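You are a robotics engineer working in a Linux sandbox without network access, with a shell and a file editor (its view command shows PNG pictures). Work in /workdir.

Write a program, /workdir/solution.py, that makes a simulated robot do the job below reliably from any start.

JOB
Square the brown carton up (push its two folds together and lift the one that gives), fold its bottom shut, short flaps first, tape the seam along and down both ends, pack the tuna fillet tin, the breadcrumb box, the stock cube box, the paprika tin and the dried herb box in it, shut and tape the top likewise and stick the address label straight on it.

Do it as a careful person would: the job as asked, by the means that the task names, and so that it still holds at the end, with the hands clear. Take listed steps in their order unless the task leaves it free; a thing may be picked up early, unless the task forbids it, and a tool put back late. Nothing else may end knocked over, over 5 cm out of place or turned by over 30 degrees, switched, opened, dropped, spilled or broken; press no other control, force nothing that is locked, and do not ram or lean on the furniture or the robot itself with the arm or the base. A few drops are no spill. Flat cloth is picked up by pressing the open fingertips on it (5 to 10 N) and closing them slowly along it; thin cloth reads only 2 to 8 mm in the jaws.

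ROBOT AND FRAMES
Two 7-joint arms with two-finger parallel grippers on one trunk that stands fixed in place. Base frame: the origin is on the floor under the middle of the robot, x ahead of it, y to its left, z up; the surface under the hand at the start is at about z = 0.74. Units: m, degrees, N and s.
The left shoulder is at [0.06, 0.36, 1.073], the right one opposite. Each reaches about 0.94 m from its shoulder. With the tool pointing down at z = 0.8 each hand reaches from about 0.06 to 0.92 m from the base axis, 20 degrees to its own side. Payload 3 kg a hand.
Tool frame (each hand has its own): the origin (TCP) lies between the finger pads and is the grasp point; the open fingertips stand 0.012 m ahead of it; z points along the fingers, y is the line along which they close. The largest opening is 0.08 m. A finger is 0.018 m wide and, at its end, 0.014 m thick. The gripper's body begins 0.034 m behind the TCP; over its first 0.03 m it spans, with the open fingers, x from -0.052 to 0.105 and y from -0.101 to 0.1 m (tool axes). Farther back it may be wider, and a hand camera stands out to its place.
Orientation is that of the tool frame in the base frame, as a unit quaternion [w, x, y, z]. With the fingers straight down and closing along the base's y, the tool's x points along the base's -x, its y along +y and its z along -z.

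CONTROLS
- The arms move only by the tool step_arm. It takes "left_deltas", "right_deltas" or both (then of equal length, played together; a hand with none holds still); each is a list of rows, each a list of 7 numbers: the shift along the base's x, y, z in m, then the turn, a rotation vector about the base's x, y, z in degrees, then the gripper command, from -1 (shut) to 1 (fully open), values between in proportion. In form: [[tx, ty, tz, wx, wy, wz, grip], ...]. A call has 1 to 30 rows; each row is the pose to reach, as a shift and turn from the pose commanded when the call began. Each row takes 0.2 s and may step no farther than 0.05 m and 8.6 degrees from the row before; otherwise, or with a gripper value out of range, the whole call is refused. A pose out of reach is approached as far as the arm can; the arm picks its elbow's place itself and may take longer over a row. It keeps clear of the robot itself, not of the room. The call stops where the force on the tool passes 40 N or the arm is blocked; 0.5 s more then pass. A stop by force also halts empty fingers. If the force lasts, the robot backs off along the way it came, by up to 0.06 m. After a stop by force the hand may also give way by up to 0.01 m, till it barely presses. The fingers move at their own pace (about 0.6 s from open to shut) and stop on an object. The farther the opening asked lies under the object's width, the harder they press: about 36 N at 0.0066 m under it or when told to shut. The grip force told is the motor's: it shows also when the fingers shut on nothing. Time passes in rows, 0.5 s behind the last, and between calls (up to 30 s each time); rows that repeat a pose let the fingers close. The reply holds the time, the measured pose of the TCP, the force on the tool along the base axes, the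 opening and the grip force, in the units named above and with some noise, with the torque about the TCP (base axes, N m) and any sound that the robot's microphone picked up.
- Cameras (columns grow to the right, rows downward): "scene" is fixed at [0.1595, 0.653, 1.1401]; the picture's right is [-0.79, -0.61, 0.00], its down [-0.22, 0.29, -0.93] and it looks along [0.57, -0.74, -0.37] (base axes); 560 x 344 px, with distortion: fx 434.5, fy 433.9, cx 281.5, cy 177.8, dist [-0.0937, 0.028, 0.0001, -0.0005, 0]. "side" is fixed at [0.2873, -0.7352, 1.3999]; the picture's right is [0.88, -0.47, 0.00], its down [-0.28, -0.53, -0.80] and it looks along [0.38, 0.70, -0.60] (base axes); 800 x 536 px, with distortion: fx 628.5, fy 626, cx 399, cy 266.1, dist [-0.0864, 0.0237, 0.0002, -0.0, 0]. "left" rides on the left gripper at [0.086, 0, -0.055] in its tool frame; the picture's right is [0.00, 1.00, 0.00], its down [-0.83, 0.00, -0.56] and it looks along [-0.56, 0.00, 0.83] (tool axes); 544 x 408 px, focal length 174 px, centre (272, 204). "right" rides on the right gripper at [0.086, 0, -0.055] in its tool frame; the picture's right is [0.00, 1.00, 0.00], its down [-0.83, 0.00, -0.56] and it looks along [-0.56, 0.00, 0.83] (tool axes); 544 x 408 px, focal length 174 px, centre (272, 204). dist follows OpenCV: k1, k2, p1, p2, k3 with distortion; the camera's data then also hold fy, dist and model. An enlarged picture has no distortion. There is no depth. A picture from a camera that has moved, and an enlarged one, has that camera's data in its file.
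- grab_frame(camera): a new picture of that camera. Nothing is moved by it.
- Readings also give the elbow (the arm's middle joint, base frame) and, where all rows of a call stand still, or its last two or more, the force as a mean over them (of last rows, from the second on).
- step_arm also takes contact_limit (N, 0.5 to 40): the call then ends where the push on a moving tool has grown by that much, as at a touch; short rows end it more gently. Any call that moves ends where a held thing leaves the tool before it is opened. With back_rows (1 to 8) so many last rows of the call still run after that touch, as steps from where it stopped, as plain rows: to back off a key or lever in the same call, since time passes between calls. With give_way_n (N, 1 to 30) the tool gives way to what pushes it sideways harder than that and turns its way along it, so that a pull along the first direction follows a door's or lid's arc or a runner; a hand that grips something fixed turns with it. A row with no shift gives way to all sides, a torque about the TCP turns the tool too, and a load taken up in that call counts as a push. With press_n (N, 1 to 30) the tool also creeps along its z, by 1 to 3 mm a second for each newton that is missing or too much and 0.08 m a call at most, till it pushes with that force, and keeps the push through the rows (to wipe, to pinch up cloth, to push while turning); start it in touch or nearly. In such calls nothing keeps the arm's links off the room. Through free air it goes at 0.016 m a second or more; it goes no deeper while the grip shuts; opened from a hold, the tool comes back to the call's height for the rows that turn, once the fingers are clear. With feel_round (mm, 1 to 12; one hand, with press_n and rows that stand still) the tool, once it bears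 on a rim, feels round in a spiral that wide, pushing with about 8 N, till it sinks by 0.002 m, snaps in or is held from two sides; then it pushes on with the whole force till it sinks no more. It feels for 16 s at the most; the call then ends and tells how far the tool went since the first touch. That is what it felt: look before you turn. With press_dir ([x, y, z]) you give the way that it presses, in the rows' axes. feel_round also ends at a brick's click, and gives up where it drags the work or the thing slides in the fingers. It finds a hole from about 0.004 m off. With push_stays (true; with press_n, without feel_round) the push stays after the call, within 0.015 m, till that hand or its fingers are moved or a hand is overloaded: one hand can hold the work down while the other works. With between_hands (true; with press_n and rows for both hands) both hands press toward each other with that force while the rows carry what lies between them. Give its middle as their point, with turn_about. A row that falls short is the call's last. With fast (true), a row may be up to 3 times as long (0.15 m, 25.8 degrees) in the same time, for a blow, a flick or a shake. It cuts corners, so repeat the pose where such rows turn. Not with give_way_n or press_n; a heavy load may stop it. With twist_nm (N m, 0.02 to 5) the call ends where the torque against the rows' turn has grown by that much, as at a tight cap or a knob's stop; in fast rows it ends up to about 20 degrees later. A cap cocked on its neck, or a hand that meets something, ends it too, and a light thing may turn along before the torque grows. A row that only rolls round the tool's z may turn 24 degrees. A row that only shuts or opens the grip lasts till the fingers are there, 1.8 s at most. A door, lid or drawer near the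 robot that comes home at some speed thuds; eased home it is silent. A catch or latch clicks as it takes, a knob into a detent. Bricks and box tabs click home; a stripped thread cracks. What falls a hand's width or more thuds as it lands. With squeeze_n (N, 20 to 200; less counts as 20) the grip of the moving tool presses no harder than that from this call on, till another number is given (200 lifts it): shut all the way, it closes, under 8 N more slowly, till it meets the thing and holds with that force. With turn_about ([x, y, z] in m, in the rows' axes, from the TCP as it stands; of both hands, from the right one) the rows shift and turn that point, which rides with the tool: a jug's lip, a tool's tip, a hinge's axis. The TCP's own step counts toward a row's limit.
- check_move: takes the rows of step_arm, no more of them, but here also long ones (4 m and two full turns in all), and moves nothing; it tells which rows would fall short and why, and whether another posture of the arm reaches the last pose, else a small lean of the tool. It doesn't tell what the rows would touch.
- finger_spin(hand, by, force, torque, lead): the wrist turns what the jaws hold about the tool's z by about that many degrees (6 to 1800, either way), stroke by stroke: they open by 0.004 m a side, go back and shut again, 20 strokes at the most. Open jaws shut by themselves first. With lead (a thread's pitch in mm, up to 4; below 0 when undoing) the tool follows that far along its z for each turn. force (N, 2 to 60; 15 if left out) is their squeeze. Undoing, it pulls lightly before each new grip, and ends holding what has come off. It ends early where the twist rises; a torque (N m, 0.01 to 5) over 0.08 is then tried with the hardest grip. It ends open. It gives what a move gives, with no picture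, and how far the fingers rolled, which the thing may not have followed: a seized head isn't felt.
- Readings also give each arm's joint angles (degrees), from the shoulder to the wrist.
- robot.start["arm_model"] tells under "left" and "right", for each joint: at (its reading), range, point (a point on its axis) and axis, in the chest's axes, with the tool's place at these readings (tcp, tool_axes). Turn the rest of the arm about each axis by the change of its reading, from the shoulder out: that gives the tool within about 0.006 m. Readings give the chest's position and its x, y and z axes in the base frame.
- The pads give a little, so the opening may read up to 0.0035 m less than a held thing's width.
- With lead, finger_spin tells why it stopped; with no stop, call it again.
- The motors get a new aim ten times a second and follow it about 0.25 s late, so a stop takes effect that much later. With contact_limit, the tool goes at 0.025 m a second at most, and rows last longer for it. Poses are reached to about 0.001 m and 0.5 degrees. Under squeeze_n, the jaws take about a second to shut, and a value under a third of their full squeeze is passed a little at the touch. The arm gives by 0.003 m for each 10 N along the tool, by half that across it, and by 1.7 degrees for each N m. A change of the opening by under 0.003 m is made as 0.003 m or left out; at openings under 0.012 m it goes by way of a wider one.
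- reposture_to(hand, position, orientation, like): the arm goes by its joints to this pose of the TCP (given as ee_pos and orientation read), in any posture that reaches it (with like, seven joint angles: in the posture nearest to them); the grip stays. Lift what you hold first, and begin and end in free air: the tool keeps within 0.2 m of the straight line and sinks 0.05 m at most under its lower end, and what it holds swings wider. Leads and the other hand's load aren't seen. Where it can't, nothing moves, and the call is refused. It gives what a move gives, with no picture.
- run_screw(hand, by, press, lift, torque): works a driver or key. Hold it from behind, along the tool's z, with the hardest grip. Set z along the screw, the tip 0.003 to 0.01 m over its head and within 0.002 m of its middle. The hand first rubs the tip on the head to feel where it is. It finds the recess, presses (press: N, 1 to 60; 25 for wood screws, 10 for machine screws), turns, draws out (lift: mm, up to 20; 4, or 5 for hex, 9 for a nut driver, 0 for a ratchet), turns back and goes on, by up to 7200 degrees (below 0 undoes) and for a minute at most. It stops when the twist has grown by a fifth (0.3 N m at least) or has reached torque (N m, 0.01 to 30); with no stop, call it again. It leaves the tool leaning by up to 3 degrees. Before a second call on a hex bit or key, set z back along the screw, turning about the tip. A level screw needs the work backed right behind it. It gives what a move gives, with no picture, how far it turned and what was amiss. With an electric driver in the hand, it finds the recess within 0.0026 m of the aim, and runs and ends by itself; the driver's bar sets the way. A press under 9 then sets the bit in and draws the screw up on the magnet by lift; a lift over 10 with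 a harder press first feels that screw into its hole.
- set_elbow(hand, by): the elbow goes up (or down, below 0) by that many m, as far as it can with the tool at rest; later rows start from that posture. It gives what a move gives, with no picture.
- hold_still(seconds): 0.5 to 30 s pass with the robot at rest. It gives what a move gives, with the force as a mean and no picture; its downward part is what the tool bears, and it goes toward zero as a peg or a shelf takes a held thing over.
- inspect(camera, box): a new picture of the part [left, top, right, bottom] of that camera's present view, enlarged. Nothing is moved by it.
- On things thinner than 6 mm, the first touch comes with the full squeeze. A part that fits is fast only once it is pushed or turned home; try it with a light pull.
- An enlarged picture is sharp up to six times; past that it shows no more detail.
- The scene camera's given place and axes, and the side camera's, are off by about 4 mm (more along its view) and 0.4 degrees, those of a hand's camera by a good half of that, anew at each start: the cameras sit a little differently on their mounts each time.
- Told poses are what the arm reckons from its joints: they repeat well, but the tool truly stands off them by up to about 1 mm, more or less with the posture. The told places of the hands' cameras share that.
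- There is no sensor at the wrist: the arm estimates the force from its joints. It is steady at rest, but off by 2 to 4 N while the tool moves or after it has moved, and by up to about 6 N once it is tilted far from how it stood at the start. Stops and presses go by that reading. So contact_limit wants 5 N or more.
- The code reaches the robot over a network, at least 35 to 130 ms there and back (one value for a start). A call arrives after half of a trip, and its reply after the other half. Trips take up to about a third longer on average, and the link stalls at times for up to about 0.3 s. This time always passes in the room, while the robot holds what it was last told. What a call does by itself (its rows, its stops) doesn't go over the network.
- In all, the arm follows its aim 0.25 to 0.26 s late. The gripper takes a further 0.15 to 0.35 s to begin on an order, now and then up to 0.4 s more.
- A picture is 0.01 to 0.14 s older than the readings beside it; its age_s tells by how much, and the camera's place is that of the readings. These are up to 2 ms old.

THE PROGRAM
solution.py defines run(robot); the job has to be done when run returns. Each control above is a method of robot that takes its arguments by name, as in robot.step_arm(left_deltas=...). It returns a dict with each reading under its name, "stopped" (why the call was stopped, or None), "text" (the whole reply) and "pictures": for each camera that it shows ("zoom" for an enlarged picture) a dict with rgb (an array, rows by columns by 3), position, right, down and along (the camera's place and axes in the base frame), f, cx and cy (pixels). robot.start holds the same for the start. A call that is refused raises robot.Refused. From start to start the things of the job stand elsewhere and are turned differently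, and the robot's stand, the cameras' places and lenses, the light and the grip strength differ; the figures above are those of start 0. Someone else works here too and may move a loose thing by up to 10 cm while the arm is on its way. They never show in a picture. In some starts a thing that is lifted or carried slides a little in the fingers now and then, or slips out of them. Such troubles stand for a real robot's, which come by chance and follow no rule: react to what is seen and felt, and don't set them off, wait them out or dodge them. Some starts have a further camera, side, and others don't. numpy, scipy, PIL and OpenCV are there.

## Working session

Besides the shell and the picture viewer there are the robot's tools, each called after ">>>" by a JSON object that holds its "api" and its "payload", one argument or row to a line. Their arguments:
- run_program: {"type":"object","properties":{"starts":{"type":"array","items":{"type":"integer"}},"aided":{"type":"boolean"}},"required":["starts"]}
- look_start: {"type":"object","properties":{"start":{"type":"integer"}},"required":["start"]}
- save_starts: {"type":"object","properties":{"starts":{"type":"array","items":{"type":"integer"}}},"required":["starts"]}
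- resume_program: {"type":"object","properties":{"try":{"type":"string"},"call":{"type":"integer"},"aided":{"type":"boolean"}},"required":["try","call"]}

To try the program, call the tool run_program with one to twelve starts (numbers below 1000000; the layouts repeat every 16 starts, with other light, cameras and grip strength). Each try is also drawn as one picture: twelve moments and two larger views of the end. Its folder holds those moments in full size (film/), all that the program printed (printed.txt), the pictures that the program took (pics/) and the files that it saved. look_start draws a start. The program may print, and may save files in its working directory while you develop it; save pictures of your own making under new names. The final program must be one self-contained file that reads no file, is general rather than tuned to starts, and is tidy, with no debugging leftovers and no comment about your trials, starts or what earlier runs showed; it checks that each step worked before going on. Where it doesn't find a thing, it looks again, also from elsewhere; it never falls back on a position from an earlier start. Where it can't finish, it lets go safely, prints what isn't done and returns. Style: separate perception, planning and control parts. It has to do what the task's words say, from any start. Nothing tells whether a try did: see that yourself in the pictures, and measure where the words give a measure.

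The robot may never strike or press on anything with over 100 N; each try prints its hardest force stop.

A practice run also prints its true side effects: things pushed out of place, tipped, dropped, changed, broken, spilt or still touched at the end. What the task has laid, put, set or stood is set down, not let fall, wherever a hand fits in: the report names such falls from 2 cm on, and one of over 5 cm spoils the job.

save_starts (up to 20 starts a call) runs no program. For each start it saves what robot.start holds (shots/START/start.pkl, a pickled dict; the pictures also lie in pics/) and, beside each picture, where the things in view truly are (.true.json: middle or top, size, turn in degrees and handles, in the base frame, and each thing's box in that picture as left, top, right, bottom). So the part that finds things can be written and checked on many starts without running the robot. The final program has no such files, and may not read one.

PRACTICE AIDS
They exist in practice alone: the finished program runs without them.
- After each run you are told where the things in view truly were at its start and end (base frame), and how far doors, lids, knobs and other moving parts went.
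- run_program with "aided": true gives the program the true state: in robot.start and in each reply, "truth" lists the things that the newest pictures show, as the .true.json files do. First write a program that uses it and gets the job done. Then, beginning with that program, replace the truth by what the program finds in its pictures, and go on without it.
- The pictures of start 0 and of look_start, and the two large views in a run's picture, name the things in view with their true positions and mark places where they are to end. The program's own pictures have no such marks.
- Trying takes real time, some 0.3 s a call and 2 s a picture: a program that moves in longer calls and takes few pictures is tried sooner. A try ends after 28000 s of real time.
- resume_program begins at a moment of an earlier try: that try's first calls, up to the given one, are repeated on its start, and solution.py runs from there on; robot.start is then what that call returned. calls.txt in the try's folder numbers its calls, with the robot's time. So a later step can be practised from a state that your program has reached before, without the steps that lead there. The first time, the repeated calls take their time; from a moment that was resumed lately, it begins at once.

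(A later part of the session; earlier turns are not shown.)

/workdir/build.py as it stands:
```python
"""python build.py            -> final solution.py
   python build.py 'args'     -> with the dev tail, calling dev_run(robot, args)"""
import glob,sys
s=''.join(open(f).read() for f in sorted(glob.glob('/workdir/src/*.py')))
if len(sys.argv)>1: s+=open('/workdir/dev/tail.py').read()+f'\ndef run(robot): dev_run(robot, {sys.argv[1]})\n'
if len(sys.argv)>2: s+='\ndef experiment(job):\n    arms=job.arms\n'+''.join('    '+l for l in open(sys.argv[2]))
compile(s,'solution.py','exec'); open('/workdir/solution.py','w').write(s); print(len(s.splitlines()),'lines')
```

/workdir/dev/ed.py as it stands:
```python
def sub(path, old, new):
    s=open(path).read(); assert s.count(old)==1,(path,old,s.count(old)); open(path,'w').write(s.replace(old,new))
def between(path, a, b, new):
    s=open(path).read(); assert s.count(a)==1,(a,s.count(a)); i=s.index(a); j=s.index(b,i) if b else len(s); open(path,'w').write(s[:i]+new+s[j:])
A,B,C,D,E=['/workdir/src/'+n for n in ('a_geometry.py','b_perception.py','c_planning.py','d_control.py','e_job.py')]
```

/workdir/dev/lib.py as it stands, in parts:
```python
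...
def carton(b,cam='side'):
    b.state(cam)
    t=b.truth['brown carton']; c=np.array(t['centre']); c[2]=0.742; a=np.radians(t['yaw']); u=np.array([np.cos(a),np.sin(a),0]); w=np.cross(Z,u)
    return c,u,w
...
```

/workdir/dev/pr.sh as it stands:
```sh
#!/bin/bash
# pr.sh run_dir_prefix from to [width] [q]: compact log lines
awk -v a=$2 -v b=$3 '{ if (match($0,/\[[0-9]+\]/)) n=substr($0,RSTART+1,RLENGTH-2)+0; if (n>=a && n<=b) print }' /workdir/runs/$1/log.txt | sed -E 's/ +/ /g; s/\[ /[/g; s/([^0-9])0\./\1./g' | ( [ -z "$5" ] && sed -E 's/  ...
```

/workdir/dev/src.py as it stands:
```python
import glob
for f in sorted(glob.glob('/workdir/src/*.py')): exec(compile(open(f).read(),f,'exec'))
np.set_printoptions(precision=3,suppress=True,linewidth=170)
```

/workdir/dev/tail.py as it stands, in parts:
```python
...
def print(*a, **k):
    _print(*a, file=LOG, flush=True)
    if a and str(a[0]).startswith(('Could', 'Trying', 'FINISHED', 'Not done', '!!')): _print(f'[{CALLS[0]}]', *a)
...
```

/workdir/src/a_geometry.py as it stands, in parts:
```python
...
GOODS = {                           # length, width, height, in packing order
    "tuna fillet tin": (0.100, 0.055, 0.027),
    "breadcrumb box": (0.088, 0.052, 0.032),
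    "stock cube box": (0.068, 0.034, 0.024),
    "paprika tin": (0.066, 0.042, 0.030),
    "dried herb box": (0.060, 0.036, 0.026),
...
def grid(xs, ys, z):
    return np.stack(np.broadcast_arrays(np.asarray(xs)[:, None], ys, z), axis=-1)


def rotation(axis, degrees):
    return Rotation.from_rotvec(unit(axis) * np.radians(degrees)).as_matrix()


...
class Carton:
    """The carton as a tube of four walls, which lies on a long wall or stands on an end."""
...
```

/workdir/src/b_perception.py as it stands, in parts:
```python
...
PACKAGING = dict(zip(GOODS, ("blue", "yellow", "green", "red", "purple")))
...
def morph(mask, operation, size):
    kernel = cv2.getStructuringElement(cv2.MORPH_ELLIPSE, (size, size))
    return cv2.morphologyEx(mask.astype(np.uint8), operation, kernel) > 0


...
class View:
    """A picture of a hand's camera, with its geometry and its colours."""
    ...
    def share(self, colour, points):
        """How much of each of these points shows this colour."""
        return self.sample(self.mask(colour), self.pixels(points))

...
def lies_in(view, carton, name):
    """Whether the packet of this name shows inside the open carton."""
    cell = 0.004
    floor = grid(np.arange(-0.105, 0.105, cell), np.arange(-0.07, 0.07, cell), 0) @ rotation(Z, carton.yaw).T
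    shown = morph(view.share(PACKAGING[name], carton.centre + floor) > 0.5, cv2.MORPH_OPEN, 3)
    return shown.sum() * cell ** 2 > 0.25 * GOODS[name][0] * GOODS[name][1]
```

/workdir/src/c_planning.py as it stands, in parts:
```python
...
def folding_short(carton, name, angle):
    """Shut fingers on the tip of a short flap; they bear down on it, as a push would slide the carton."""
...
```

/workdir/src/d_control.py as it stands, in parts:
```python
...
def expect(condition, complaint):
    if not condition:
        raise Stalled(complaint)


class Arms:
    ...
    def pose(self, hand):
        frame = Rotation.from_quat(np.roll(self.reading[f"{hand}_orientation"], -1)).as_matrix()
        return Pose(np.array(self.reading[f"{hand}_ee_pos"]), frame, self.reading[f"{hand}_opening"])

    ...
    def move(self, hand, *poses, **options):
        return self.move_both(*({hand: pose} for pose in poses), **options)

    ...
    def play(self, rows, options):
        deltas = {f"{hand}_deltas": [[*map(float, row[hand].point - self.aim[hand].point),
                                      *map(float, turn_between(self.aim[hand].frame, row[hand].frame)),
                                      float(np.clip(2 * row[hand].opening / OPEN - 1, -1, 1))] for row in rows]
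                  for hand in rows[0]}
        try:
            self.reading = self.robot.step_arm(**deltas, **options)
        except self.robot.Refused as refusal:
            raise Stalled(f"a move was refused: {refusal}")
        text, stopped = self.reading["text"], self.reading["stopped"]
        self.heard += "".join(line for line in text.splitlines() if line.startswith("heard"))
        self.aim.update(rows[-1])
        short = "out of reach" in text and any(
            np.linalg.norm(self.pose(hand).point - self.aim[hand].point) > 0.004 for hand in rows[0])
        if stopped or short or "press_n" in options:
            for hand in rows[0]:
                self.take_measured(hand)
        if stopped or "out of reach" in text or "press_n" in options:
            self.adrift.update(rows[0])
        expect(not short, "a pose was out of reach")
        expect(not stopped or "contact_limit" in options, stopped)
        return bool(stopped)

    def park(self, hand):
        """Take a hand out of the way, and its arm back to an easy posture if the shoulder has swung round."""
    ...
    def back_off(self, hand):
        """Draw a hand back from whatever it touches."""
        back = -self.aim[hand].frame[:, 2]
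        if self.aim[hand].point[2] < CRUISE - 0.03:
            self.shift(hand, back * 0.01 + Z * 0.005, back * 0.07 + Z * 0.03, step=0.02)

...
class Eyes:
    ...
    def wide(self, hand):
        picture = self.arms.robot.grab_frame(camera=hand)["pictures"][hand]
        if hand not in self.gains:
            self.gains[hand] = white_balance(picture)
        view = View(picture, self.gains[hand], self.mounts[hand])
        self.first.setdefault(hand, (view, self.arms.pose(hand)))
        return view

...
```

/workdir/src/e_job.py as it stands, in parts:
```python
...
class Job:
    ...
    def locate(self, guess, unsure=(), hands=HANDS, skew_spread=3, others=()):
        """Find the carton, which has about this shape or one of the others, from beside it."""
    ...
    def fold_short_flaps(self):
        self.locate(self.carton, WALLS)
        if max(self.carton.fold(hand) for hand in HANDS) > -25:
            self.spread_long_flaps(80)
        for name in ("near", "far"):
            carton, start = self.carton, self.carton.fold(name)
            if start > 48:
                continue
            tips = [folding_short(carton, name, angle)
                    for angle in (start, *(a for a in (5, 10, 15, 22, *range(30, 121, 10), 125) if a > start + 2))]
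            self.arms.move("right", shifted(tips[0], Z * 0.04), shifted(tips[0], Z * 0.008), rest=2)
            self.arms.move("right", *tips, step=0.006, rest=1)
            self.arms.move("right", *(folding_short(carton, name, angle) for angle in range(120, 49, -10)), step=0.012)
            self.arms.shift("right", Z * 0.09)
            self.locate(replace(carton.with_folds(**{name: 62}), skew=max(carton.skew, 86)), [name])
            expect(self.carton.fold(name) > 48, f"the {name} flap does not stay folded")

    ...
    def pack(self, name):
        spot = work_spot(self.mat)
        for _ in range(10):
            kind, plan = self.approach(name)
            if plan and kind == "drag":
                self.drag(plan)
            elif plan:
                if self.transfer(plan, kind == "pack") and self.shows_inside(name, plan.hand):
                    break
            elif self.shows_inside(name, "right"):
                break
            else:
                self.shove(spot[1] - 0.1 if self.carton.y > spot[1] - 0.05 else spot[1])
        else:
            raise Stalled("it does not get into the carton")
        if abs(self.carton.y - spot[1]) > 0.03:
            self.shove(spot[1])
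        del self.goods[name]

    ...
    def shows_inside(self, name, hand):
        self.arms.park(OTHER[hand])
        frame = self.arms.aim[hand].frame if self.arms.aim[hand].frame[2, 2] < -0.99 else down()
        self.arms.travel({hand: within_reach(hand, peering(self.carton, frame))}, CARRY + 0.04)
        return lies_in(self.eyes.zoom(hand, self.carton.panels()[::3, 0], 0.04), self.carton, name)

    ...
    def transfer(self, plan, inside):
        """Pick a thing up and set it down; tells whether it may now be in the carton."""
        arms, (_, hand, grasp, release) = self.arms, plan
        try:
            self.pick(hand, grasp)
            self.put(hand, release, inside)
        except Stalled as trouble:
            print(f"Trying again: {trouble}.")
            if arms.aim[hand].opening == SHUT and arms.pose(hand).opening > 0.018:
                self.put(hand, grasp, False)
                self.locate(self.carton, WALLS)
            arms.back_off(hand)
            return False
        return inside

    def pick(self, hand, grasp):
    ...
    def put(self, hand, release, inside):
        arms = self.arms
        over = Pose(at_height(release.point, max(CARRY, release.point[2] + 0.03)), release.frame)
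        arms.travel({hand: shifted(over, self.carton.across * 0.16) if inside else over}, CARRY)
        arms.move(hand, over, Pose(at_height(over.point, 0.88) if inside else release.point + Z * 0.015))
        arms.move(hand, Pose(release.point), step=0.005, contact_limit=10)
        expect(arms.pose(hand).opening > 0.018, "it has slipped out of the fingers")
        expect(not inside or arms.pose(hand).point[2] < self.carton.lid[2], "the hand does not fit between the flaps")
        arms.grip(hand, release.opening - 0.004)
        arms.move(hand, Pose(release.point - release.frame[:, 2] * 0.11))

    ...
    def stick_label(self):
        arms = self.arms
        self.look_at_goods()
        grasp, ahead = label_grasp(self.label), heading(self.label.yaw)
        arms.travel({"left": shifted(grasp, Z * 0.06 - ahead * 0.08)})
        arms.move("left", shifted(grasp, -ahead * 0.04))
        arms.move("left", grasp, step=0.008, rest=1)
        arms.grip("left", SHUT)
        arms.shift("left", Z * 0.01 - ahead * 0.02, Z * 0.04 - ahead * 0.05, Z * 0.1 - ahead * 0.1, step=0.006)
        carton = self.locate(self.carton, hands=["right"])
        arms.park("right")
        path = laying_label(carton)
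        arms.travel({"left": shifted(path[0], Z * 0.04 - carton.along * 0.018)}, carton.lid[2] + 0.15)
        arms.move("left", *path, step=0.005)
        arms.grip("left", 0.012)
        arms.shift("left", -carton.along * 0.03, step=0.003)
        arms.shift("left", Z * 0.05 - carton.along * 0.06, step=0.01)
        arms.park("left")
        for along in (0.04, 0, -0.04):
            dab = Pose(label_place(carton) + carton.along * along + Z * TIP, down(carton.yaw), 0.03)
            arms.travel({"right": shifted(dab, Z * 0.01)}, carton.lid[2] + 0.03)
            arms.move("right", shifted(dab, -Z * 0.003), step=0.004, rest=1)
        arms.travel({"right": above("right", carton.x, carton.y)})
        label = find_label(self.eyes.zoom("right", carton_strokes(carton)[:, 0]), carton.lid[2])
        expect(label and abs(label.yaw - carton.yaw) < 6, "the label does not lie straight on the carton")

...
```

```bash
cd /workdir && cat > /tmp/e.py <<'EOF'
exec(open('/workdir/dev/ed.py').read())
sub(E,'''                if self.transfer(plan, kind == "pack") and self.shows_inside(name, plan.hand):
                    break
''','''                self.transfer(plan, kind == "pack")
                if kind == "pack" and self.shows_inside(name, plan.hand):
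                    break
''')
sub(E,'''"""Pick a thing up and set it down; tells whether it may now be in the carton."""''','''"""Pick a thing up and set it down, or back where it was if the way is barred."""''')
sub(E,'''            arms.back_off(hand)
            return False
        return inside
''','''            arms.back_off(hand)
''')
sub(E,'''        expect(arms.pose(hand).opening > 0.018, "it has slipped out of the fingers")
''','')
sub(D,'''expect(not stopped or "contact_limit" in options, stopped)''','''expect(not stopped or "contact_limit" in options and "left the tool" not in stopped, stopped)''')
EOF
python /tmp/e.py; grep -h "left the tool" runs/07[678]*/log.txt | cut -c1-260 | head; cat > dev/t_in.py <<'EOF'
import pickle,sys,glob
exec(open('/workdir/dev/src.py').read())
for r in sys.argv[1:]:
  D=pickle.load(open(f'/workdir/runs/{r}/data.pkl','rb')); c=None
  for d in D:
    if d.get('true'): c=Carton(**d['true'])
    if d['who'][-1:]==['shows_inside']:
        v=View(d['picture'],d['gains'],d['mount']); cell=0.004
        floor = grid(np.arange(-0.105, 0.105, cell), np.arange(-0.07, 0.07, cell), 0) @ rotation(Z, c.yaw).T
        print(r,d['call'],d['hand'],np.array([morph(v.share(PACKAGING[n], c.centre + floor) > 0.5, cv2.MORPH_OPEN, 3).sum()*cell**2/GOODS[n][0]/GOODS[n][1] for n in GOODS]).round(2))
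EOF
python dev/t_in.py 077_start1 077_start5 078_start11 078_start14 078_start3 078_start6 076_start12
```

```text
  [380] pick R p[ 0.574 -0.069  0.836] F[-2 -1  0] o14 q24,28,6,118,-5,34,98 stopped in row 5 (right hand): the held thing left the tool; the commanded pose is now the
Could not pack the paprika tin: stopped in row 5 (right hand): the held thing left the tool; the commanded pose is now the measured one.
  [532] put R p[0.692 0.073 0.899] F[-1 -2 -2] o0 g20 q49,54,-24,64,21,66,32 heard: thud stopped in row 12 (right hand): the held thing left the tool; the commanded pose is now th
Could not pack the dried herb box: stopped in row 12 (right hand): the held thing left the tool; the commanded pose is now the measured one.
  [550] put R p[0.68 0.02 0.9 ] F[ 0 -2 -1] o0 g19 q50,45,-24,80,20,59,25 heard: thud stopped in row 4 (right hand): the held thing left the tool; the commanded pose is now the
Trying again: stopped in row 4 (right hand): the held thing left the tool; the commanded pose is now the measured one.
  [599] put R p[ 0.659 -0.2    0.901] F[-1  0 -1] o0 g27 q44,28,-30,111,19,45,2 heard: thud stopped in row 3 (right hand): the held thing left the tool; the commanded pose is now the
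Trying again: stopped in row 3 (right hand): the held thing left the tool; the commanded pose is now the measured one.
077_start1 210 right [0.67 0.   0.   0.   0.  ]
077_start1 237 right [0.38 0.96 0.   0.   0.  ]
077_start1 254 right [0.74 0.98 0.8  0.   0.  ]
077_start1 271 right [0.41 0.78 0.52 1.03 0.  ]
077_start1 302 right [0.46 0.84 0.34 1.09 0.9 ]
077_start5 212 right [0.75 0.   0.   0.   0.  ]
077_start5 240 right [0.41 0.98 0.   0.   0.  ]
077_start5 257 right [0.81 0.98 0.84 0.   0.  ]
077_start5 274 right [0.23 0.85 0.37 1.11 0.  ]
077_start5 307 right [0.57 0.84 0.47 1.15 0.84]
078_start11 217 right [0.8 0.  0.  0.  0. ]
078_start11 260 right [0.58 0.87 0.   0.   0.  ]
078_start11 277 right [0.82 0.89 0.81 0.   0.  ]
078_start11 294 right [0.57 0.73 0.46 1.11 0.  ]
078_start11 343 right [0.55 0.75 0.5  1.11 0.92]
078_start14 220 right [0.85 0.   0.   0.   0.  ]
078_start14 237 right [0.65 0.95 0.   0.   0.  ]
078_start14 321 right [0.85 0.97 0.72 0.   0.  ]
078_start14 338 right [0.56 0.84 0.49 1.06 0.  ]
078_start14 375 right [0.56 0.83 0.54 1.03 0.78]
078_start3 226 right [0.79 0.   0.   0.   0.  ]
078_start3 257 right [0.53 0.99 0.   0.   0.  ]
078_start3 274 right [0.75 0.99 0.86 0.   0.  ]
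078_start3 292 right [0.51 0.85 0.51 1.12 0.  ]
078_start3 336 right [0.58 0.86 0.49 1.07 0.8 ]
078_start6 219 right [0.78 0.   0.   0.   0.  ]
078_start6 251 right [0.63 0.95 0.   0.   0.  ]
078_start6 268 right [0.8  0.99 0.86 0.   0.  ]
078_start6 296 right [0.33 0.87 0.36 1.1  0.  ]
076_start12 272 right [0.79 0.   0.   0.   0.  ]
076_start12 305 right [0.58 0.91 0.   0.   0.  ]
076_start12 370 right [0.72 0.87 0.74 0.   0.  ]
076_start12 404 right [0.52 0.52 0.46 1.1  0.  ]
```

```bash
cd /workdir && cat > /tmp/e.py <<'EOF'
exec(open('/workdir/dev/ed.py').read())
sub(B,"shown.sum() * cell ** 2 > 0.25 *","shown.sum() * cell ** 2 > 0.15 *")
sub(E,'''for angle in (start, *(a for a in (5, 10, 15, 22, *range(30, 121, 10), 125) if a > start + 2))]''','''for angle in (start, *(a for a in (5, 10, 15, 22, *range(30, 101, 10)) if a > start + 2))]''')
sub(E,'''            self.arms.move("right", *tips, step=0.006, rest=1)
            self.arms.move("right", *(folding_short(carton, name, angle) for angle in range(120, 49, -10)), step=0.012)
''','''            self.arms.move("right", *tips, step=0.006)
            self.arms.move("right", *(folding_short(carton, name, angle) for angle in (110, 120, 125)),
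                           step=0.005, rest=1, contact_limit=18)
            self.arms.move("right", *(folding_short(carton, name, angle) for angle in range(110, 49, -10)), step=0.012)
''')
sub(E,'''        carton = self.locate(self.carton, hands=["right"])
        arms.park("right")
        path''','''        self.eyes.wide("left")
        carton = self.locate(self.carton, hands=["right"])
        arms.park("right")
        path''')
EOF
python /tmp/e.py; python build.py 'first=0,last=99'
```

```text
1956 lines
```

>>> {"api": "run_program", "payload": {
  "starts": [6,12,2,4],
  "aided": true
}}

```text
start 6: the program ran to its end; ended at 1065 s after 489 calls; force stops 0; side effects: none; picture: runs/079_start6/film.png
truly, at the start (base frame, m): brown carton middle [0.659, -0.235, 0.744], turned -106.0 degrees; tuna fillet tin middle [0.569, 0.104, 0.753], turned -80.0 degrees; brown carton inside top [0.621, -0.224, 0.82], turned -106.0 degrees; breadcrumb box middle [0.697, 0.166, 0.756], turned -19.0 degrees; stock cube box middle [0.537, -0.009, 0.752], turned -64.0 degrees; paprika tin middle [0.761, -0.068, 0.757], turned -178.0 degrees; dried herb box middle [0.68, 0.047, 0.753], turned 168.0 degrees; address label middle [0.83, 0.069, 0.815], turned -78.0 degrees; brown carton back bottom flap middle [0.538, -0.356, 0.753], turned to 0.0 degrees (shut 90.0, open 0.0); brown carton right bottom flap middle [0.532, -0.391, 0.746], turned to -0.0 degrees (shut 90.0, open 0.0); slim hot pepper tuna can middle [0.605, 0.263, 0.768], turned -65.0 degrees; slim sweet corn tuna can middle [0.688, 0.263, 0.768], turned -65.0 degrees; brown carton front bottom flap middle [0.578, -0.212, 0.744], turned to 0.0 degrees (shut 90.0, open 0.0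); brown carton back wall middle [0.619, -0.379, 0.753], turned to 178.0 degrees (shut 90.0, open 0.0); slim sweet corn tuna can middle [0.605, 0.345, 0.768], turned -125.0 degrees; brown carton left bottom flap middle [0.591, -0.179, 0.75], turned to 0.0 degrees (shut 90.0, open 0.0)
truly, at the end (base frame, m): brown carton middle [0.631, -0.214, 0.789], turned 2.0 degrees; brown carton inside top [0.633, -0.291, 0.75], turned 2.0 degrees; breadcrumb box middle [0.577, -0.291, 0.765], turned -178.0 degrees; paprika tin middle [0.637, -0.3, 0.794], turned -88.0 degrees; dried herb box middle [0.631, -0.239, 0.758], turned -178.0 degrees; address label middle [0.633, -0.261, 0.837], turned -88.0 degrees; stepped side middle [0.735, 0.51, 0.835], turned 0.0 degrees; red tape gun middle [0.74, -0.61, 0.769], turned 8.0 degrees; stepped side middle [0.735, 0.465, 0.835], turned 0.0 degrees; red plug middle [0.575, -0.775, 0.746], turned -90.0 degrees; header sign middle [0.735, 0.42, 0.778], turned -180.0 degrees; brown carton back top flap middle [0.636, -0.33, 0.835], turned to 90.0 degrees (shut 90.0, open 0.0); panel rest middle [0.735, 0.465, 0.75], turned -90.0 degrees; brown carton back wall middle [0.637, -0.368, 0.789], turned to 90.9 degrees (shut 90.0, open 0.0); video lamp middle [0.815, -0.835, 0.842], turned -90.0 degrees; red lead middle [0.678, -0.845, 0.743]
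truly, parts that move: brown carton back bottom flap turns from 90 (shut) to 0 (open) degrees: 0 at the start, -88 to 90.3 on the way, 90 at the end; brown carton right bottom flap turns from 90 (shut) to 0 (open) degrees: -0 at the start, -0 to 121.1 on the way, 89.7 at the end; brown carton front bottom flap turns from 90 (shut) to 0 (open) degrees: 0 at the start, -87.8 to 90.3 on the way, 90 at the end; brown carton back wall turns from 90 (shut) to 0 (open) degrees: 178 at the start, 45 to 178 on the way, 90.9 at the end; brown carton left bottom flap turns from 90 (shut) to 0 (open) degrees: 0 at the start, 0 to 119.8 on the way, 89.7 at the end; brown carton left wall turns from 90 (shut) to 0 (open) degrees: 2 at the start, 2 to 89.2 on the way, 89.1 at the end; brown carton right wall turns from 90 (shut) to 0 (open) degrees: 2 at the start, 2 to 135 on the way, 89.1 at the end; brown carton back top flap turns from 90 (shut) to 0 (open) degrees: 0 at the start, -161.9 to 90.3 on the way, 90 at the end
[489] FINISHED 489

start 12: the program ran to its end; ended at 1227 s after 576 calls; force stops 0; side effects: none; picture: runs/079_start12/film.png
truly, at the start (base frame, m): brown carton middle [0.678, -0.299, 0.744], turned -106.0 degrees; tuna fillet tin middle [0.596, 0.073, 0.753], turned -79.0 degrees; brown carton inside top [0.64, -0.288, 0.82], turned -106.0 degrees; breadcrumb box middle [0.712, 0.04, 0.756], turned 124.0 degrees; stock cube box middle [0.845, 0.116, 0.752], turned 122.0 degrees; paprika tin middle [0.572, -0.064, 0.755], turned 25.0 degrees; dried herb box middle [0.734, -0.083, 0.753], turned -177.0 degrees; address label middle [0.817, -0.008, 0.815], turned -91.0 degrees; brown carton back bottom flap middle [0.555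, -0.419, 0.753], turned to 0.0 degrees (shut 90.0, open 0.0); brown carton right bottom flap middle [0.549, -0.454, 0.746], turned to -0.0 degrees (shut 90.0, open 0.0); brown carton back wall middle [0.636, -0.443, 0.753], turned to 178.0 degrees (shut 90.0, open 0.0); brown carton front bottom flap middle [0.598, -0.276, 0.744], turned to 0.0 degrees (shut 90.0, open 0.0); brown carton left bottom flap middle [0.611, -0.243, 0.75], turned to 0.0 degrees (shut 90.0, open 0.0); brown carton back top flap middle [0.716, -0.467, 0.753], turned to 0.0 degrees (shut 90.0, open 0.0); brown carton left wall middle [0.688, -0.266, 0.75], turned to 2.0 degrees (shut 90.0, open 0.0); brown carton front top flap middle [0.758, -0.323, 0.744], turned to 0.0 degrees (shut 90.0, open 0.0)
truly, at the end (base frame, m): brown carton middle [0.634, -0.236, 0.789], turned 1.0 degrees; tuna fillet tin middle [0.688, -0.312, 0.763], turned 1.0 degrees; brown carton inside top [0.635, -0.312, 0.75], turned 1.0 degrees; breadcrumb box middle [0.577, -0.313, 0.765], turned 1.0 degrees; stock cube box middle [0.634, -0.362, 0.757], turned -180.0 degrees; paprika tin middle [0.638, -0.321, 0.794], turned 91.0 degrees; dried herb box middle [0.633, -0.26, 0.758], turned -179.0 degrees; address label middle [0.635, -0.283, 0.837], turned -90.0 degrees; red tape gun middle [0.756, -0.663, 0.769], turned 19.0 degrees; stepped side middle [0.735, 0.46, 0.835], turned 0.0 degrees; brown carton back top flap middle [0.633, -0.351, 0.835], turned to 90.0 degrees (shut 90.0, open 0.0); brown carton back wall middle [0.634, -0.389, 0.789], turned to 89.2 degrees (shut 90.0, open 0.0); stepped side middle [0.735, 0.415, 0.835], turned 0.0 degrees; red plug middle [0.576, -0.825, 0.746], turned -90.0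 degrees; brown carton left top flap middle [0.56, -0.314, 0.831], turned to 90.0 degrees (shut 90.0, open 0.0); brown carton right top flap middle [0.708, -0.311, 0.831], turned to 90.0 degrees (shut 90.0, open 0.0)
truly, parts that move: brown carton back bottom flap turns from 90 (shut) to 0 (open) degrees: 0 at the start, -87.2 to 90.3 on the way, 90 at the end; brown carton right bottom flap turns from 90 (shut) to 0 (open) degrees: -0 at the start, -0 to 120.9 on the way, 89.7 at the end; brown carton back wall turns from 90 (shut) to 0 (open) degrees: 178 at the start, 45 to 178 on the way, 89.2 at the end; brown carton front bottom flap turns from 90 (shut) to 0 (open) degrees: 0 at the start, -88.6 to 90.3 on the way, 90 at the end; brown carton left bottom flap turns from 90 (shut) to 0 (open) degrees: 0 at the start, 0 to 119.2 on the way, 89.7 at the end; brown carton back top flap turns from 90 (shut) to 0 (open) degrees: 0 at the start, -161.5 to 90.3 on the way, 90 at the end; brown carton left wall turns from 90 (shut) to 0 (open) degrees: 2 at the start, 2 to 135 on the way, 90.8 at the end; brown carton front top flap turns from 90 (shut) to 0 (open) degrees: 0 at the start, -162 to 90.3 on the way, 90.3 at the end
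[219] Trying again: stopped in row 5 (right hand): the held thing left the tool; the commanded pose is now the measured one.
[331] Trying again: stopped in row 5 (left hand): the held thing left the tool; the commanded pose is now the measured one.
[543] Could not stick the label on: stopped in row 8 (left hand): the held thing left the tool; the commanded pose is now the measured one.
[576] FINISHED 576

start 2: the program ran to its end; ended at 1087 s after 507 calls; force stops 0; side effects: none; picture: runs/079_start2/film.png
truly, at the start (base frame, m): brown carton middle [0.71, -0.24, 0.744], turned -57.0 degrees; tuna fillet tin middle [0.567, 0.155, 0.753], turned 94.0 degrees; brown carton inside top [0.677, -0.262, 0.82], turned -57.0 degrees; breadcrumb box middle [0.68, 0.085, 0.756], turned -113.0 degrees; stock cube box middle [0.661, -0.015, 0.752], turned 171.0 degrees; paprika tin middle [0.803, 0.175, 0.755], turned 84.0 degrees; dried herb box middle [0.556, 0.008, 0.753], turned 7.0 degrees; address label middle [0.785, 0.039, 0.815], turned -101.0 degrees; brown carton left bottom flap middle [0.624, -0.254, 0.75], turned to 0.0 degrees (shut 90.0, open 0.0); brown carton front bottom flap middle [0.639, -0.286, 0.744], turned to 0.0 degrees (shut 90.0, open 0.0); slim hot pepper tuna can middle [0.605, 0.263, 0.768], turned -65.0 degrees; brown carton back bottom flap middle [0.72, -0.412, 0.753], turned to 0.0 degrees (shut 90.0, open 0.0); slim sweet corn tuna can middle [0.688, 0.263, 0.768], turned -65.0 degrees; brown carton left wall middle [0.691, -0.211, 0.75], turned to 2.0 degrees (shut 90.0, open 0.0); label feeder middle [0.81, 0.034, 0.777], turned -101.0 degrees; slim sweet pepper tuna can middle [0.771, 0.263, 0.768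], turned -125.0 degrees
truly, at the end (base frame, m): brown carton middle [0.628, -0.213, 0.789], turned 1.0 degrees; tuna fillet tin middle [0.684, -0.289, 0.763], turned 2.0 degrees; brown carton inside top [0.63, -0.29, 0.75], turned 1.0 degrees; stock cube box middle [0.629, -0.34, 0.757], turned -179.0 degrees; paprika tin middle [0.633, -0.299, 0.794], turned 91.0 degrees; dried herb box middle [0.627, -0.237, 0.758], turned 1.0 degrees; address label middle [0.638, -0.26, 0.838], turned -90.0 degrees; stepped side middle [0.735, 0.51, 0.835], turned 0.0 degrees; stepped side middle [0.735, 0.465, 0.835], turned 0.0 degrees; red tape gun middle [0.782, -0.626, 0.769], turned 25.0 degrees; header sign middle [0.735, 0.42, 0.778], turned -180.0 degrees; red plug middle [0.576, -0.775, 0.746], turned -90.0 degrees; panel rest middle [0.735, 0.465, 0.75], turned -90.0 degrees; brown carton back top flap middle [0.629, -0.328, 0.835], turned to 90.0 degrees (shut 90.0, open 0.0); brown carton back wall middle [0.63, -0.366, 0.789], turned to 89.6 degrees (shut 90.0, open 0.0); video lamp middle [0.815, -0.835, 0.842], turned -90.0 degrees
truly, parts that move: brown carton left bottom flap turns from 90 (shut) to 0 (open) degrees: 0 at the start, 0 to 119.2 on the way, 89.7 at the end; brown carton front bottom flap turns from 90 (shut) to 0 (open) degrees: 0 at the start, -88.3 to 90.3 on the way, 90 at the end; brown carton back bottom flap turns from 90 (shut) to 0 (open) degrees: 0 at the start, -87.1 to 90.3 on the way, 90 at the end; brown carton left wall turns from 90 (shut) to 0 (open) degrees: 2 at the start, 2 to 90.5 on the way, 90.4 at the end; brown carton right bottom flap turns from 90 (shut) to 0 (open) degrees: -0 at the start, -0 to 120.6 on the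 way, 89.7 at the end; brown carton left top flap turns from 90 (shut) to 0 (open) degrees: 0 at the start, 0 to 120.8 on the way, 90 at the end; brown carton back wall turns from 90 (shut) to 0 (open) degrees: 178 at the start, 45 to 178 on the way, 89.6 at the end; brown carton front top flap turns from 90 (shut) to 0 (open) degrees: 0 at the start, -160.3 to 90.3 on the way, 90.3 at the end
[289] Trying again: stopped in row 8 (left hand): the held thing left the tool; the commanded pose is now the measured one.
[477] Could not stick the label on: a move was refused: the controller broke the call off; the robot may have moved.
[491] Could not stick the label on: the label is not to be seen.
[505] Could not stick the label on: the label is not to be seen.

start 4: the program ran to its end; ended at 2223 s after 911 calls; force stops 0; side effects: none; picture: runs/079_start4/film.png
truly, at the start (base frame, m): brown carton middle [0.693, -0.178, 0.744], turned -62.0 degrees; tuna fillet tin middle [0.589, 0.153, 0.753], turned 93.0 degrees; brown carton inside top [0.658, -0.196, 0.82], turned -62.0 degrees; breadcrumb box middle [0.671, 0.191, 0.756], turned -101.0 degrees; stock cube box middle [0.557, 0.036, 0.752], turned -88.0 degrees; paprika tin middle [0.644, 0.052, 0.755], turned -87.0 degrees; dried herb box middle [0.724, 0.049, 0.753], turned -106.0 degrees; address label middle [0.852, 0.086, 0.815], turned -68.0 degrees; brown carton left bottom flap middle [0.606, -0.184, 0.75], turned to 0.0 degrees (shut 90.0, open 0.0); brown carton front bottom flap middle [0.619, -0.217, 0.744], turned to 0.0 degrees (shut 90.0, open 0.0); brown carton left wall middle [0.677, -0.147, 0.75], turned to 2.0 degrees (shut 90.0, open 0.0); slim hot pepper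 tuna can middle [0.605, 0.313, 0.768], turned -65.0 degrees; brown carton back bottom flap middle [0.69, -0.349, 0.753], turned to 0.0 degrees (shut 90.0, open 0.0); slim sweet corn tuna can middle [0.688, 0.313, 0.768], turned -65.0 degrees; brown carton right bottom flap middle [0.71, -0.379, 0.746], turned to -0.0 degrees (shut 90.0, open 0.0); brown carton back wall middle [0.764, -0.31, 0.753], turned to 178.0 degrees (shut 90.0, open 0.0)
truly, at the end (base frame, m): brown carton middle [0.633, -0.169, 0.789], turned 1.0 degrees; tuna fillet tin middle [0.688, -0.244, 0.763], turned 1.0 degrees; brown carton inside top [0.635, -0.245, 0.75], turned 1.0 degrees; breadcrumb box middle [0.579, -0.246, 0.765], turned 1.0 degrees; stock cube box middle [0.635, -0.294, 0.757], turned 1.0 degrees; paprika tin middle [0.638, -0.253, 0.794], turned -89.0 degrees; dried herb box middle [0.633, -0.194, 0.758], turned -179.0 degrees; address label middle [0.634, -0.216, 0.837], turned -89.0 degrees; stepped side middle [0.735, 0.56, 0.835], turned 0.0 degrees; stepped side middle [0.735, 0.515, 0.835], turned 0.0 degrees; red tape gun middle [0.715, -0.576, 0.769], turned 17.0 degrees; header sign middle [0.735, 0.47, 0.778], turned -180.0 degrees; red plug middle [0.575, -0.725, 0.746], turned -90.0 degrees; panel rest middle [0.735, 0.515, 0.75], turned -90.0 degrees; video lamp middle [0.815, -0.785, 0.842], turned -90.0 degrees; red lead middle [0.678, -0.795, 0.743]
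truly, parts that move: brown carton left bottom flap turns from 90 (shut) to 0 (open) degrees: 0 at the start, 0 to 119.3 on the way, 89.7 at the end; brown carton front bottom flap turns from 90 (shut) to 0 (open) degrees: 0 at the start, -88.9 to 90.3 on the way, 90 at the end; brown carton left wall turns from 90 (shut) to 0 (open) degrees: 2 at the start, 2 to 90.9 on the way, 90.7 at the end; brown carton back bottom flap turns from 90 (shut) to 0 (open) degrees: 0 at the start, -87.6 to 90.3 on the way, 90 at the end; brown carton right bottom flap turns from 90 (shut) to 0 (open) degrees: -0 at the start, -0 to 120.3 on the way, 89.7 at the end; brown carton back wall turns from 90 (shut) to 0 (open) degrees: 178 at the start, 45 to 178 on the way, 89.3 at the end; brown carton left top flap turns from 90 (shut) to 0 (open) degrees: 0 at the start, 0 to 120 on the way, 89.9 at the end; brown carton front top flap turns from 90 (shut) to 0 (open) degrees: 0 at the start, -162.6 to 90.3 on the way, 90.3 at the end
[363] Could not pack the tuna fillet tin: it does not get into the carton.
[539] Could not pack the tuna fillet tin: it does not get into the carton.
[911] FINISHED 911
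```

```bash
cd /workdir; dev/pr.sh 079_start2 455 480 230; echo; dev/pr.sh 079_start12 525 560 230
```

```text
 [456] R p[.719 -.289 .985] F[1 1 -1] o80 g0 
 [457] R p[.746 -.289 .926] F[1 1 -1] o80 g0 
 [459] R p[.64 -.621 1.079] F[0 1 -1] o80 g0 
== 14 stick the label on [459] t=976.6 real 967
 [460] search L p[.681 .07 1.05 ] F[0 1 -1] o80 g0 
 [462] stick_label L p[.651 .065 .888] F[0 2 0] o25 g0 
 [463] stick_label L p[.691 .057 .829] F[1 1 -1] o25 g0 
 [464] stick_label L p[.729 .049 .828] F[1 1 -1] o25 g0 
 [465] stick_label L p[.73 .049 .833] F[-4 2 9] o0 g42 
 [466] stick_label L p[.632 .069 .927] F[0 1 -2] o0 g41 
 [468] locate R p[.635 -.46 1.109] F[2 0 -1] o80 g0 
 LOCATE [470] seen (.6355,-.2904) yaw 1.0 skew 89.5 flaps [90 90 90 90] s.81 | true (.6365,-.2905) yaw 1.0 skew 89.6 flaps [90 90 90 90]
 [471] stick_label R p[.64 -.62 1.079] F[0 0 0] o80 g0 
 [472] stick_label L p[.605 -.261 .976] F[1 2 -1] o0 g41 
 [473] stick_label L p[.586 -.262 .87 ] F[2 3 0] o0 g42 
 [474] stick_label L p[.585 -.261 .87 ] F[0 1 0] o12 g0 
 [475] stick_label L p[.555 -.263 .87 ] F[0 1 -1] o12 g0 
 [476] stick_label L p[.496 -.263 .92 ] F[1 1 -1] o12 g0 
Could not stick the label on: a move was refused: the controller broke the call off; the robot may have moved.
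 [478] let_go L p[.591 .62 1.16 ] F[-1 1 -1] o12 g0 
 [479] let_go L p[.619 .748 1.214] F[0 0 0] o12 g0 left hand out of reach, approached as far as the arm can: row 6 (row 6: the arm is stretched; short by .025 m and 2.0 degrees) 
 [480] locate L p[.636 -.119 1.11 ] F[0 1 0] o80 g0 R p[.635 -.461 1.109] F[0 0 -1] o80 g0 

 [525] put_gun_back R p[.727 -.692 1.019] F[-1 0 0] o50 g0 
 [526] seal L p[.658 -.143 .96 ] F[2 4 -3] o59 g0 
 [527] locate L p[.639 -.149 1.111] F[1 2 -2] o80 g0 R p[.639 -.489 1.111] F[-1 0 2] o80 g0 
 [530] locate L p[.639 -.05 1.11 ] F[0 2 0] o80 g0 
 LOCATE [530] seen (.6366,-.3131) yaw .3 skew 89.2 flaps [90 90 90 90] s.83 | true (.6375,-.3130) yaw .0 skew 89.2 flaps [90 90 90 90]
 tape_cover [530] 1.0
 [531] R p[.527 -.313 .927] F[-2 2 1] o80 g0 
 [533] R p[.72 -.313 .988] F[-2 1 3] o80 g0 
 [534] R p[.747 -.312 .927] F[0 -1 1] o80 g0 
 [536] R p[.64 -.62 1.081] F[-2 0 2] o80 g0 
== 14 stick the label on [536] t=1128.8 real 1097
 [537] search L p[.68 .02 1.05] F[0 1 -1] o80 g0 
 [539] stick_label L p[.682 -.005 .889] F[2 1 0] o25 g0 
 [540] stick_label L p[.723 -.006 .828] F[0 3 2] o25 g0 
 [541] stick_label L p[.762 -.007 .828] F[-1 3 0] o25 g0 
 [542] stick_label L p[.762 -.008 .834] F[-3 3 8] o0 g42 
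 [543] stick_label L p[.73 -.007 .85 ] F[0 1 -2] o0 g31 stopped in row 8 (left hand): the held thing left the tool; the commanded pose is now the 
Could not stick the label on: stopped in row 8 (left hand): the held thing left the tool; the commanded pose is now the measured one.
 [544] let_go L p[.67 -.005 .918] F[-1 2 -1] o0 g30 
 [545] let_go L p[.64 .62 1.08] F[1 2 -3] o0 g30 
 [546] locate L p[.638 -.143 1.111] F[1 4 -2] o80 g0 R p[.637 -.483 1.11 ] F[-2 1 3] o80 g0 
 [549] locate L p[.637 -.043 1.111] F[2 2 -2] o80 g0 
 LOCATE [549] seen (.6369,-.3132) yaw .2 skew 89.4 flaps [83 73 25 72] s.73 | true (.6375,-.3130) yaw .0 skew 89.2 flaps [90 90 90 90]
 [550] search L p[.681 .019 1.051] F[1 2 -1] o80 g0 
 [552] stick_label L p[.665 -.007 .889] F[1 0 -2] o25 g0 
 [553] stick_label L p[.705 -.006 .83 ] F[0 3 1] o25 g0 
 [554] stick_label L p[.745 -.007 .83 ] F[-1 2 -2] o25 g0 
 [555] stick_label L p[.747 -.008 .835] F[5 2 4] o0 g43 
 [556] stick_label L p[.644 -.006 .929] F[-1 2 0] o0 g43 
 [558] locate R p[.637 -.483 1.111] F[-1 -1 4] o80 g0 
 LOCATE [560] seen (.6373,-.3133) yaw .2 skew 88.9 flaps [83 73 25 67] s.71 | true None
```

```bash
cd /workdir && grep -n "== " runs/079_start4/log.txt; dev/pr.sh 079_start4 183 260 170
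```

```text
1:== 0 look the bench over [0] t=0.0 real 0
6:== 1 square the carton up [10] t=14.2 real 12
34:== 2 stand the carton on end [38] t=80.1 real 66
48:== 3 fold the bottom's short flaps [52] t=112.0 real 93
77:== 4 shut and tape the bottom [84] t=173.1 real 144
166:== 5 turn the carton over [176] t=348.8 real 356
184:== 6 spread the top's long flaps [194] t=398.7 real 396
193:== 7 pack the tuna fillet tin [203] t=418.3 real 413
617:== 8 pack the breadcrumb box [682] t=1747.0 real 1311
645:== 9 pack the stock cube box [713] t=1811.5 real 1363
661:== 10 pack the paprika tin [730] t=1849.9 real 1390
677:== 11 pack the dried herb box [747] t=1885.7 real 1416
693:== 12 fold the top's short flaps [764] t=1922.5 real 1443
716:== 13 shut and tape the top [789] t=1975.0 real 1493
809:== 14 stick the label on [885] t=2158.9 real 1748
 [183] turn_quarter L p[.646 -.105 .961] F[-2 -4 0] o60 g0 R p[.645 -.386 .963] F[-4 -2 -3] o60 g0 
 [184] turn_quarter L p[.627 -.137 .894] F[-3 -3 -1] o60 g0 R p[.626 -.355 .894] F[-4 -3 -2] o60 g0 
 [185] turn_quarter L p[.628 -.153 .893] F[0 6 1] o60 g0 R p[.626 -.339 .894] F[-4 -12 -2] o60 g0 
 [186] turn_quarter L p[.678 -.152 .877] F[-3 5 -1] o60 g0 R p[.677 -.339 .879] F[-4 -9 -1] o60 g0 
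 [187] turn_quarter L p[.679 -.152 .822] F[-2 5 -1] o60 g0 R p[.677 -.339 .823] F[-3 -10 -3] o60 g0 
 [188] turn_quarter L p[.677 -.14 .812] F[-1 -4 0] o60 g0 R p[.677 -.351 .812] F[-4 0 -2] o60 g0 
 [189] turn_quarter L p[.677 -.105 .891] F[0 -4 -1] o60 g0 R p[.677 -.386 .892] F[-5 -2 -4] o60 g0 
 [190] locate L p[.643 -.081 1.075] F[1 -1 -2] o80 g0 R p[.644 -.411 1.075] F[-1 -1 -2] o80 g0 
 [191] locate L p[.638 -.077 1.11 ] F[0 -2 -1] o80 g0 R p[.637 -.416 1.11 ] F[0 0 -1] o80 g0 
 [194] locate L p[.637 .023 1.11 ] F[0 -2 0] o80 g0 
 LOCATE [194] seen (.6396,-.2461) yaw .3 skew 88.9 flaps [0 -1 0 -1] s.82 | true (.6400,-.2455) yaw .0 skew 89.2 flaps [0 1 0 0]
== 6 spread the top's long flaps [194] t=398.7 real 396
 [195] spread_long_flaps L p[.64 -.186 .908] F[0 -4 0] o50 g0 R p[.638 -.305 .908] F[-1 0 -2] o50 g0 
 [196] spread_long_flaps L p[.641 -.119 .81 ] F[-1 2 3] o50 g0 R p[.639 -.374 .812] F[-1 -2 4] o50 g0 
 [197] spread_long_flaps L p[.642 -.14 .795] F[0 2 3] o50 g0 R p[.639 -.353 .797] F[-1 -4 0] o50 g1 
 [198] spread_long_flaps L p[.64 -.103 .858] F[-1 -2 1] o50 g0 R p[.638 -.388 .86 ] F[-1 0 -1] o50 g0 
 [199] spread_long_flaps L p[.64 -.083 .937] F[-1 -2 0] o50 g0 R p[.639 -.408 .939] F[-1 -1 -2] o50 g0 
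 [200] locate L p[.639 -.076 1.111] F[0 -2 0] o80 g0 R p[.64 -.417 1.111] F[-1 0 -3] o80 g0 
 [203] locate L p[.639 .023 1.11 ] F[0 -1 0] o80 g0 
 LOCATE [203] seen (.6392,-.2465) yaw .7 skew 88.9 flaps [0 -85 0 -84] s.84 | true (.6395,-.2460) yaw 1.0 skew 89.2 flaps [0 -85 0 -85]
== 7 pack the tuna fillet tin [203] t=418.3 real 413
 [204] approach R p[.64 -.621 1.08 ] F[1 2 -2] o80 g0 
 [205] search L p[.68 .119 1.05 ] F[0 -1 -1] o80 g0 
 [207] look_closely L p[.589 .152 .89 ] F[0 -4 2] o0 g20 
 [209] drag L p[.588 .153 .784] F[1 -1 0] o0 g20 
 [210] drag L p[.588 .153 .769] F[-1 -1 0] o0 g20 
 [211] drag L p[.567 .165 .763] F[0 -2 0] o0 g21 
 [212] drag L p[.566 .165 .873] F[1 -2 0] o0 g21 
 [213] search L p[.681 .12 1.05 ] F[0 -2 0] o80 g0 
 [215] look_closely L p[.641 .62 1.08 ] F[-1 -1 0] o80 g0 
 [216] look_closely R p[.567 .222 .961] F[1 0 -1] o69 g0 right hand out of reach, approached as far as the arm can: row 23 (row 23: joint 7 at its end (1 is at the should
 [217] shows_inside R p[.637 -.322 .957] F[1 2 0] o69 g0 
 lies_in [218] False
 [219] shove R p[.638 -.3 1.049] F[1 1 -2] o60 g0 
 [220] shove R p[.639 -.296 .877] F[1 0 -1] o60 g0 
 [221] shove R p[.639 -.295 .832] F[1 1 -1] o60 g0 
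 [222] shove R p[.638 -.395 .831] F[0 0 -1] o60 g0 
 [223] shove R p[.638 -.395 .951] F[1 2 -2] o60 g0 
 [224] locate L p[.64 -.174 1.11 ] F[0 -1 -1] o80 g0 R p[.639 -.513 1.109] F[0 0 -2] o80 g0 
 [227] locate L p[.641 -.076 1.111] F[2 0 1] o80 g0 
 LOCATE [227] seen (.6392,-.3421) yaw .3 skew 88.9 flaps [0 -85 0 -84] s.85 | true (.6395,-.3420) yaw .0 skew 89.2 flaps [0 -85 0 -85]
 [228] approach R p[.639 -.618 1.079] F[2 1 -2] o80 g0 
 [229] approach R p[.64 -.62 1.08] F[2 2 -1] o80 g0 
 [230] search L p[.681 .119 1.05 ] F[1 -2 1] o80 g0 
 [232] look_closely L p[.641 .62 1.08 ] F[1 0 0] o80 g0 
 [233] look_closely R p[.565 .224 .96 ] F[1 1 -1] o69 g0 right hand out of reach, approached as far as the arm can: row 23 (row 23: joint 7 at its end (1 is at the should
 [234] shows_inside R p[.638 -.418 .957] F[1 0 -1] o69 g0 
 lies_in [235] False
 [236] shove R p[.639 -.311 1.05 ] F[2 0 -1] o60 g0 
 [237] shove R p[.639 -.291 .878] F[0 2 -1] o60 g0 
 [238] shove R p[.639 -.29 .833] F[1 1 -1] o60 g0 
 [239] shove R p[.64 -.194 .833] F[3 2 -2] o60 g0 
 [240] shove R p[.64 -.194 .953] F[2 2 -2] o60 g0 
 [241] locate L p[.64 -.075 1.111] F[0 0 0] o80 g0 R p[.64 -.414 1.111] F[0 0 -2] o80 g0 
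 [244] locate L p[.64 .023 1.11 ] F[0 -1 0] o80 g0 
 LOCATE [244] seen (.6399,-.2459) yaw .1 skew 89.0 flaps [0 -85 0 -84] s.86 | true (.6400,-.2460) yaw .0 skew 89.2 flaps [0 -85 0 -85]
 [245] approach R p[.641 -.62 1.08 ] F[2 2 -2] o80 g0 
 [246] approach R p[.64 -.62 1.08] F[1 0 -1] o80 g0 
 [247] search L p[.682 .119 1.05 ] F[0 -2 1] o80 g0 
 [249] look_closely L p[.641 .62 1.08 ] F[1 -1 1] o80 g0 
 [250] look_closely R p[.567 .22 .961] F[1 2 -1] o69 g0 right hand out of reach, approached as far as the arm can: row 23 (row 23: joint 7 at its end (1 is at the shoulde
 [251] shows_inside R p[.637 -.32 .957] F[0 0 -1] o69 g0 
 lies_in [252] False
 [253] shove R p[.639 -.302 1.05 ] F[2 0 -2] o60 g0 
 [254] shove R p[.639 -.298 .877] F[0 0 -2] o60 g0 
 [255] shove R p[.639 -.298 .832] F[1 0 -1] o60 g0 
 [256] shove R p[.64 -.397 .833] F[1 -1 -2] o60 g0 
 [257] shove R p[.64 -.397 .952] F[2 1 -2] o60 g0 
 [258] locate L p[.641 -.175 1.11 ] F[0 0 -2] o80 g0 R p[.639 -.515 1.11 ] F[0 0 -1] o80 g0 
```

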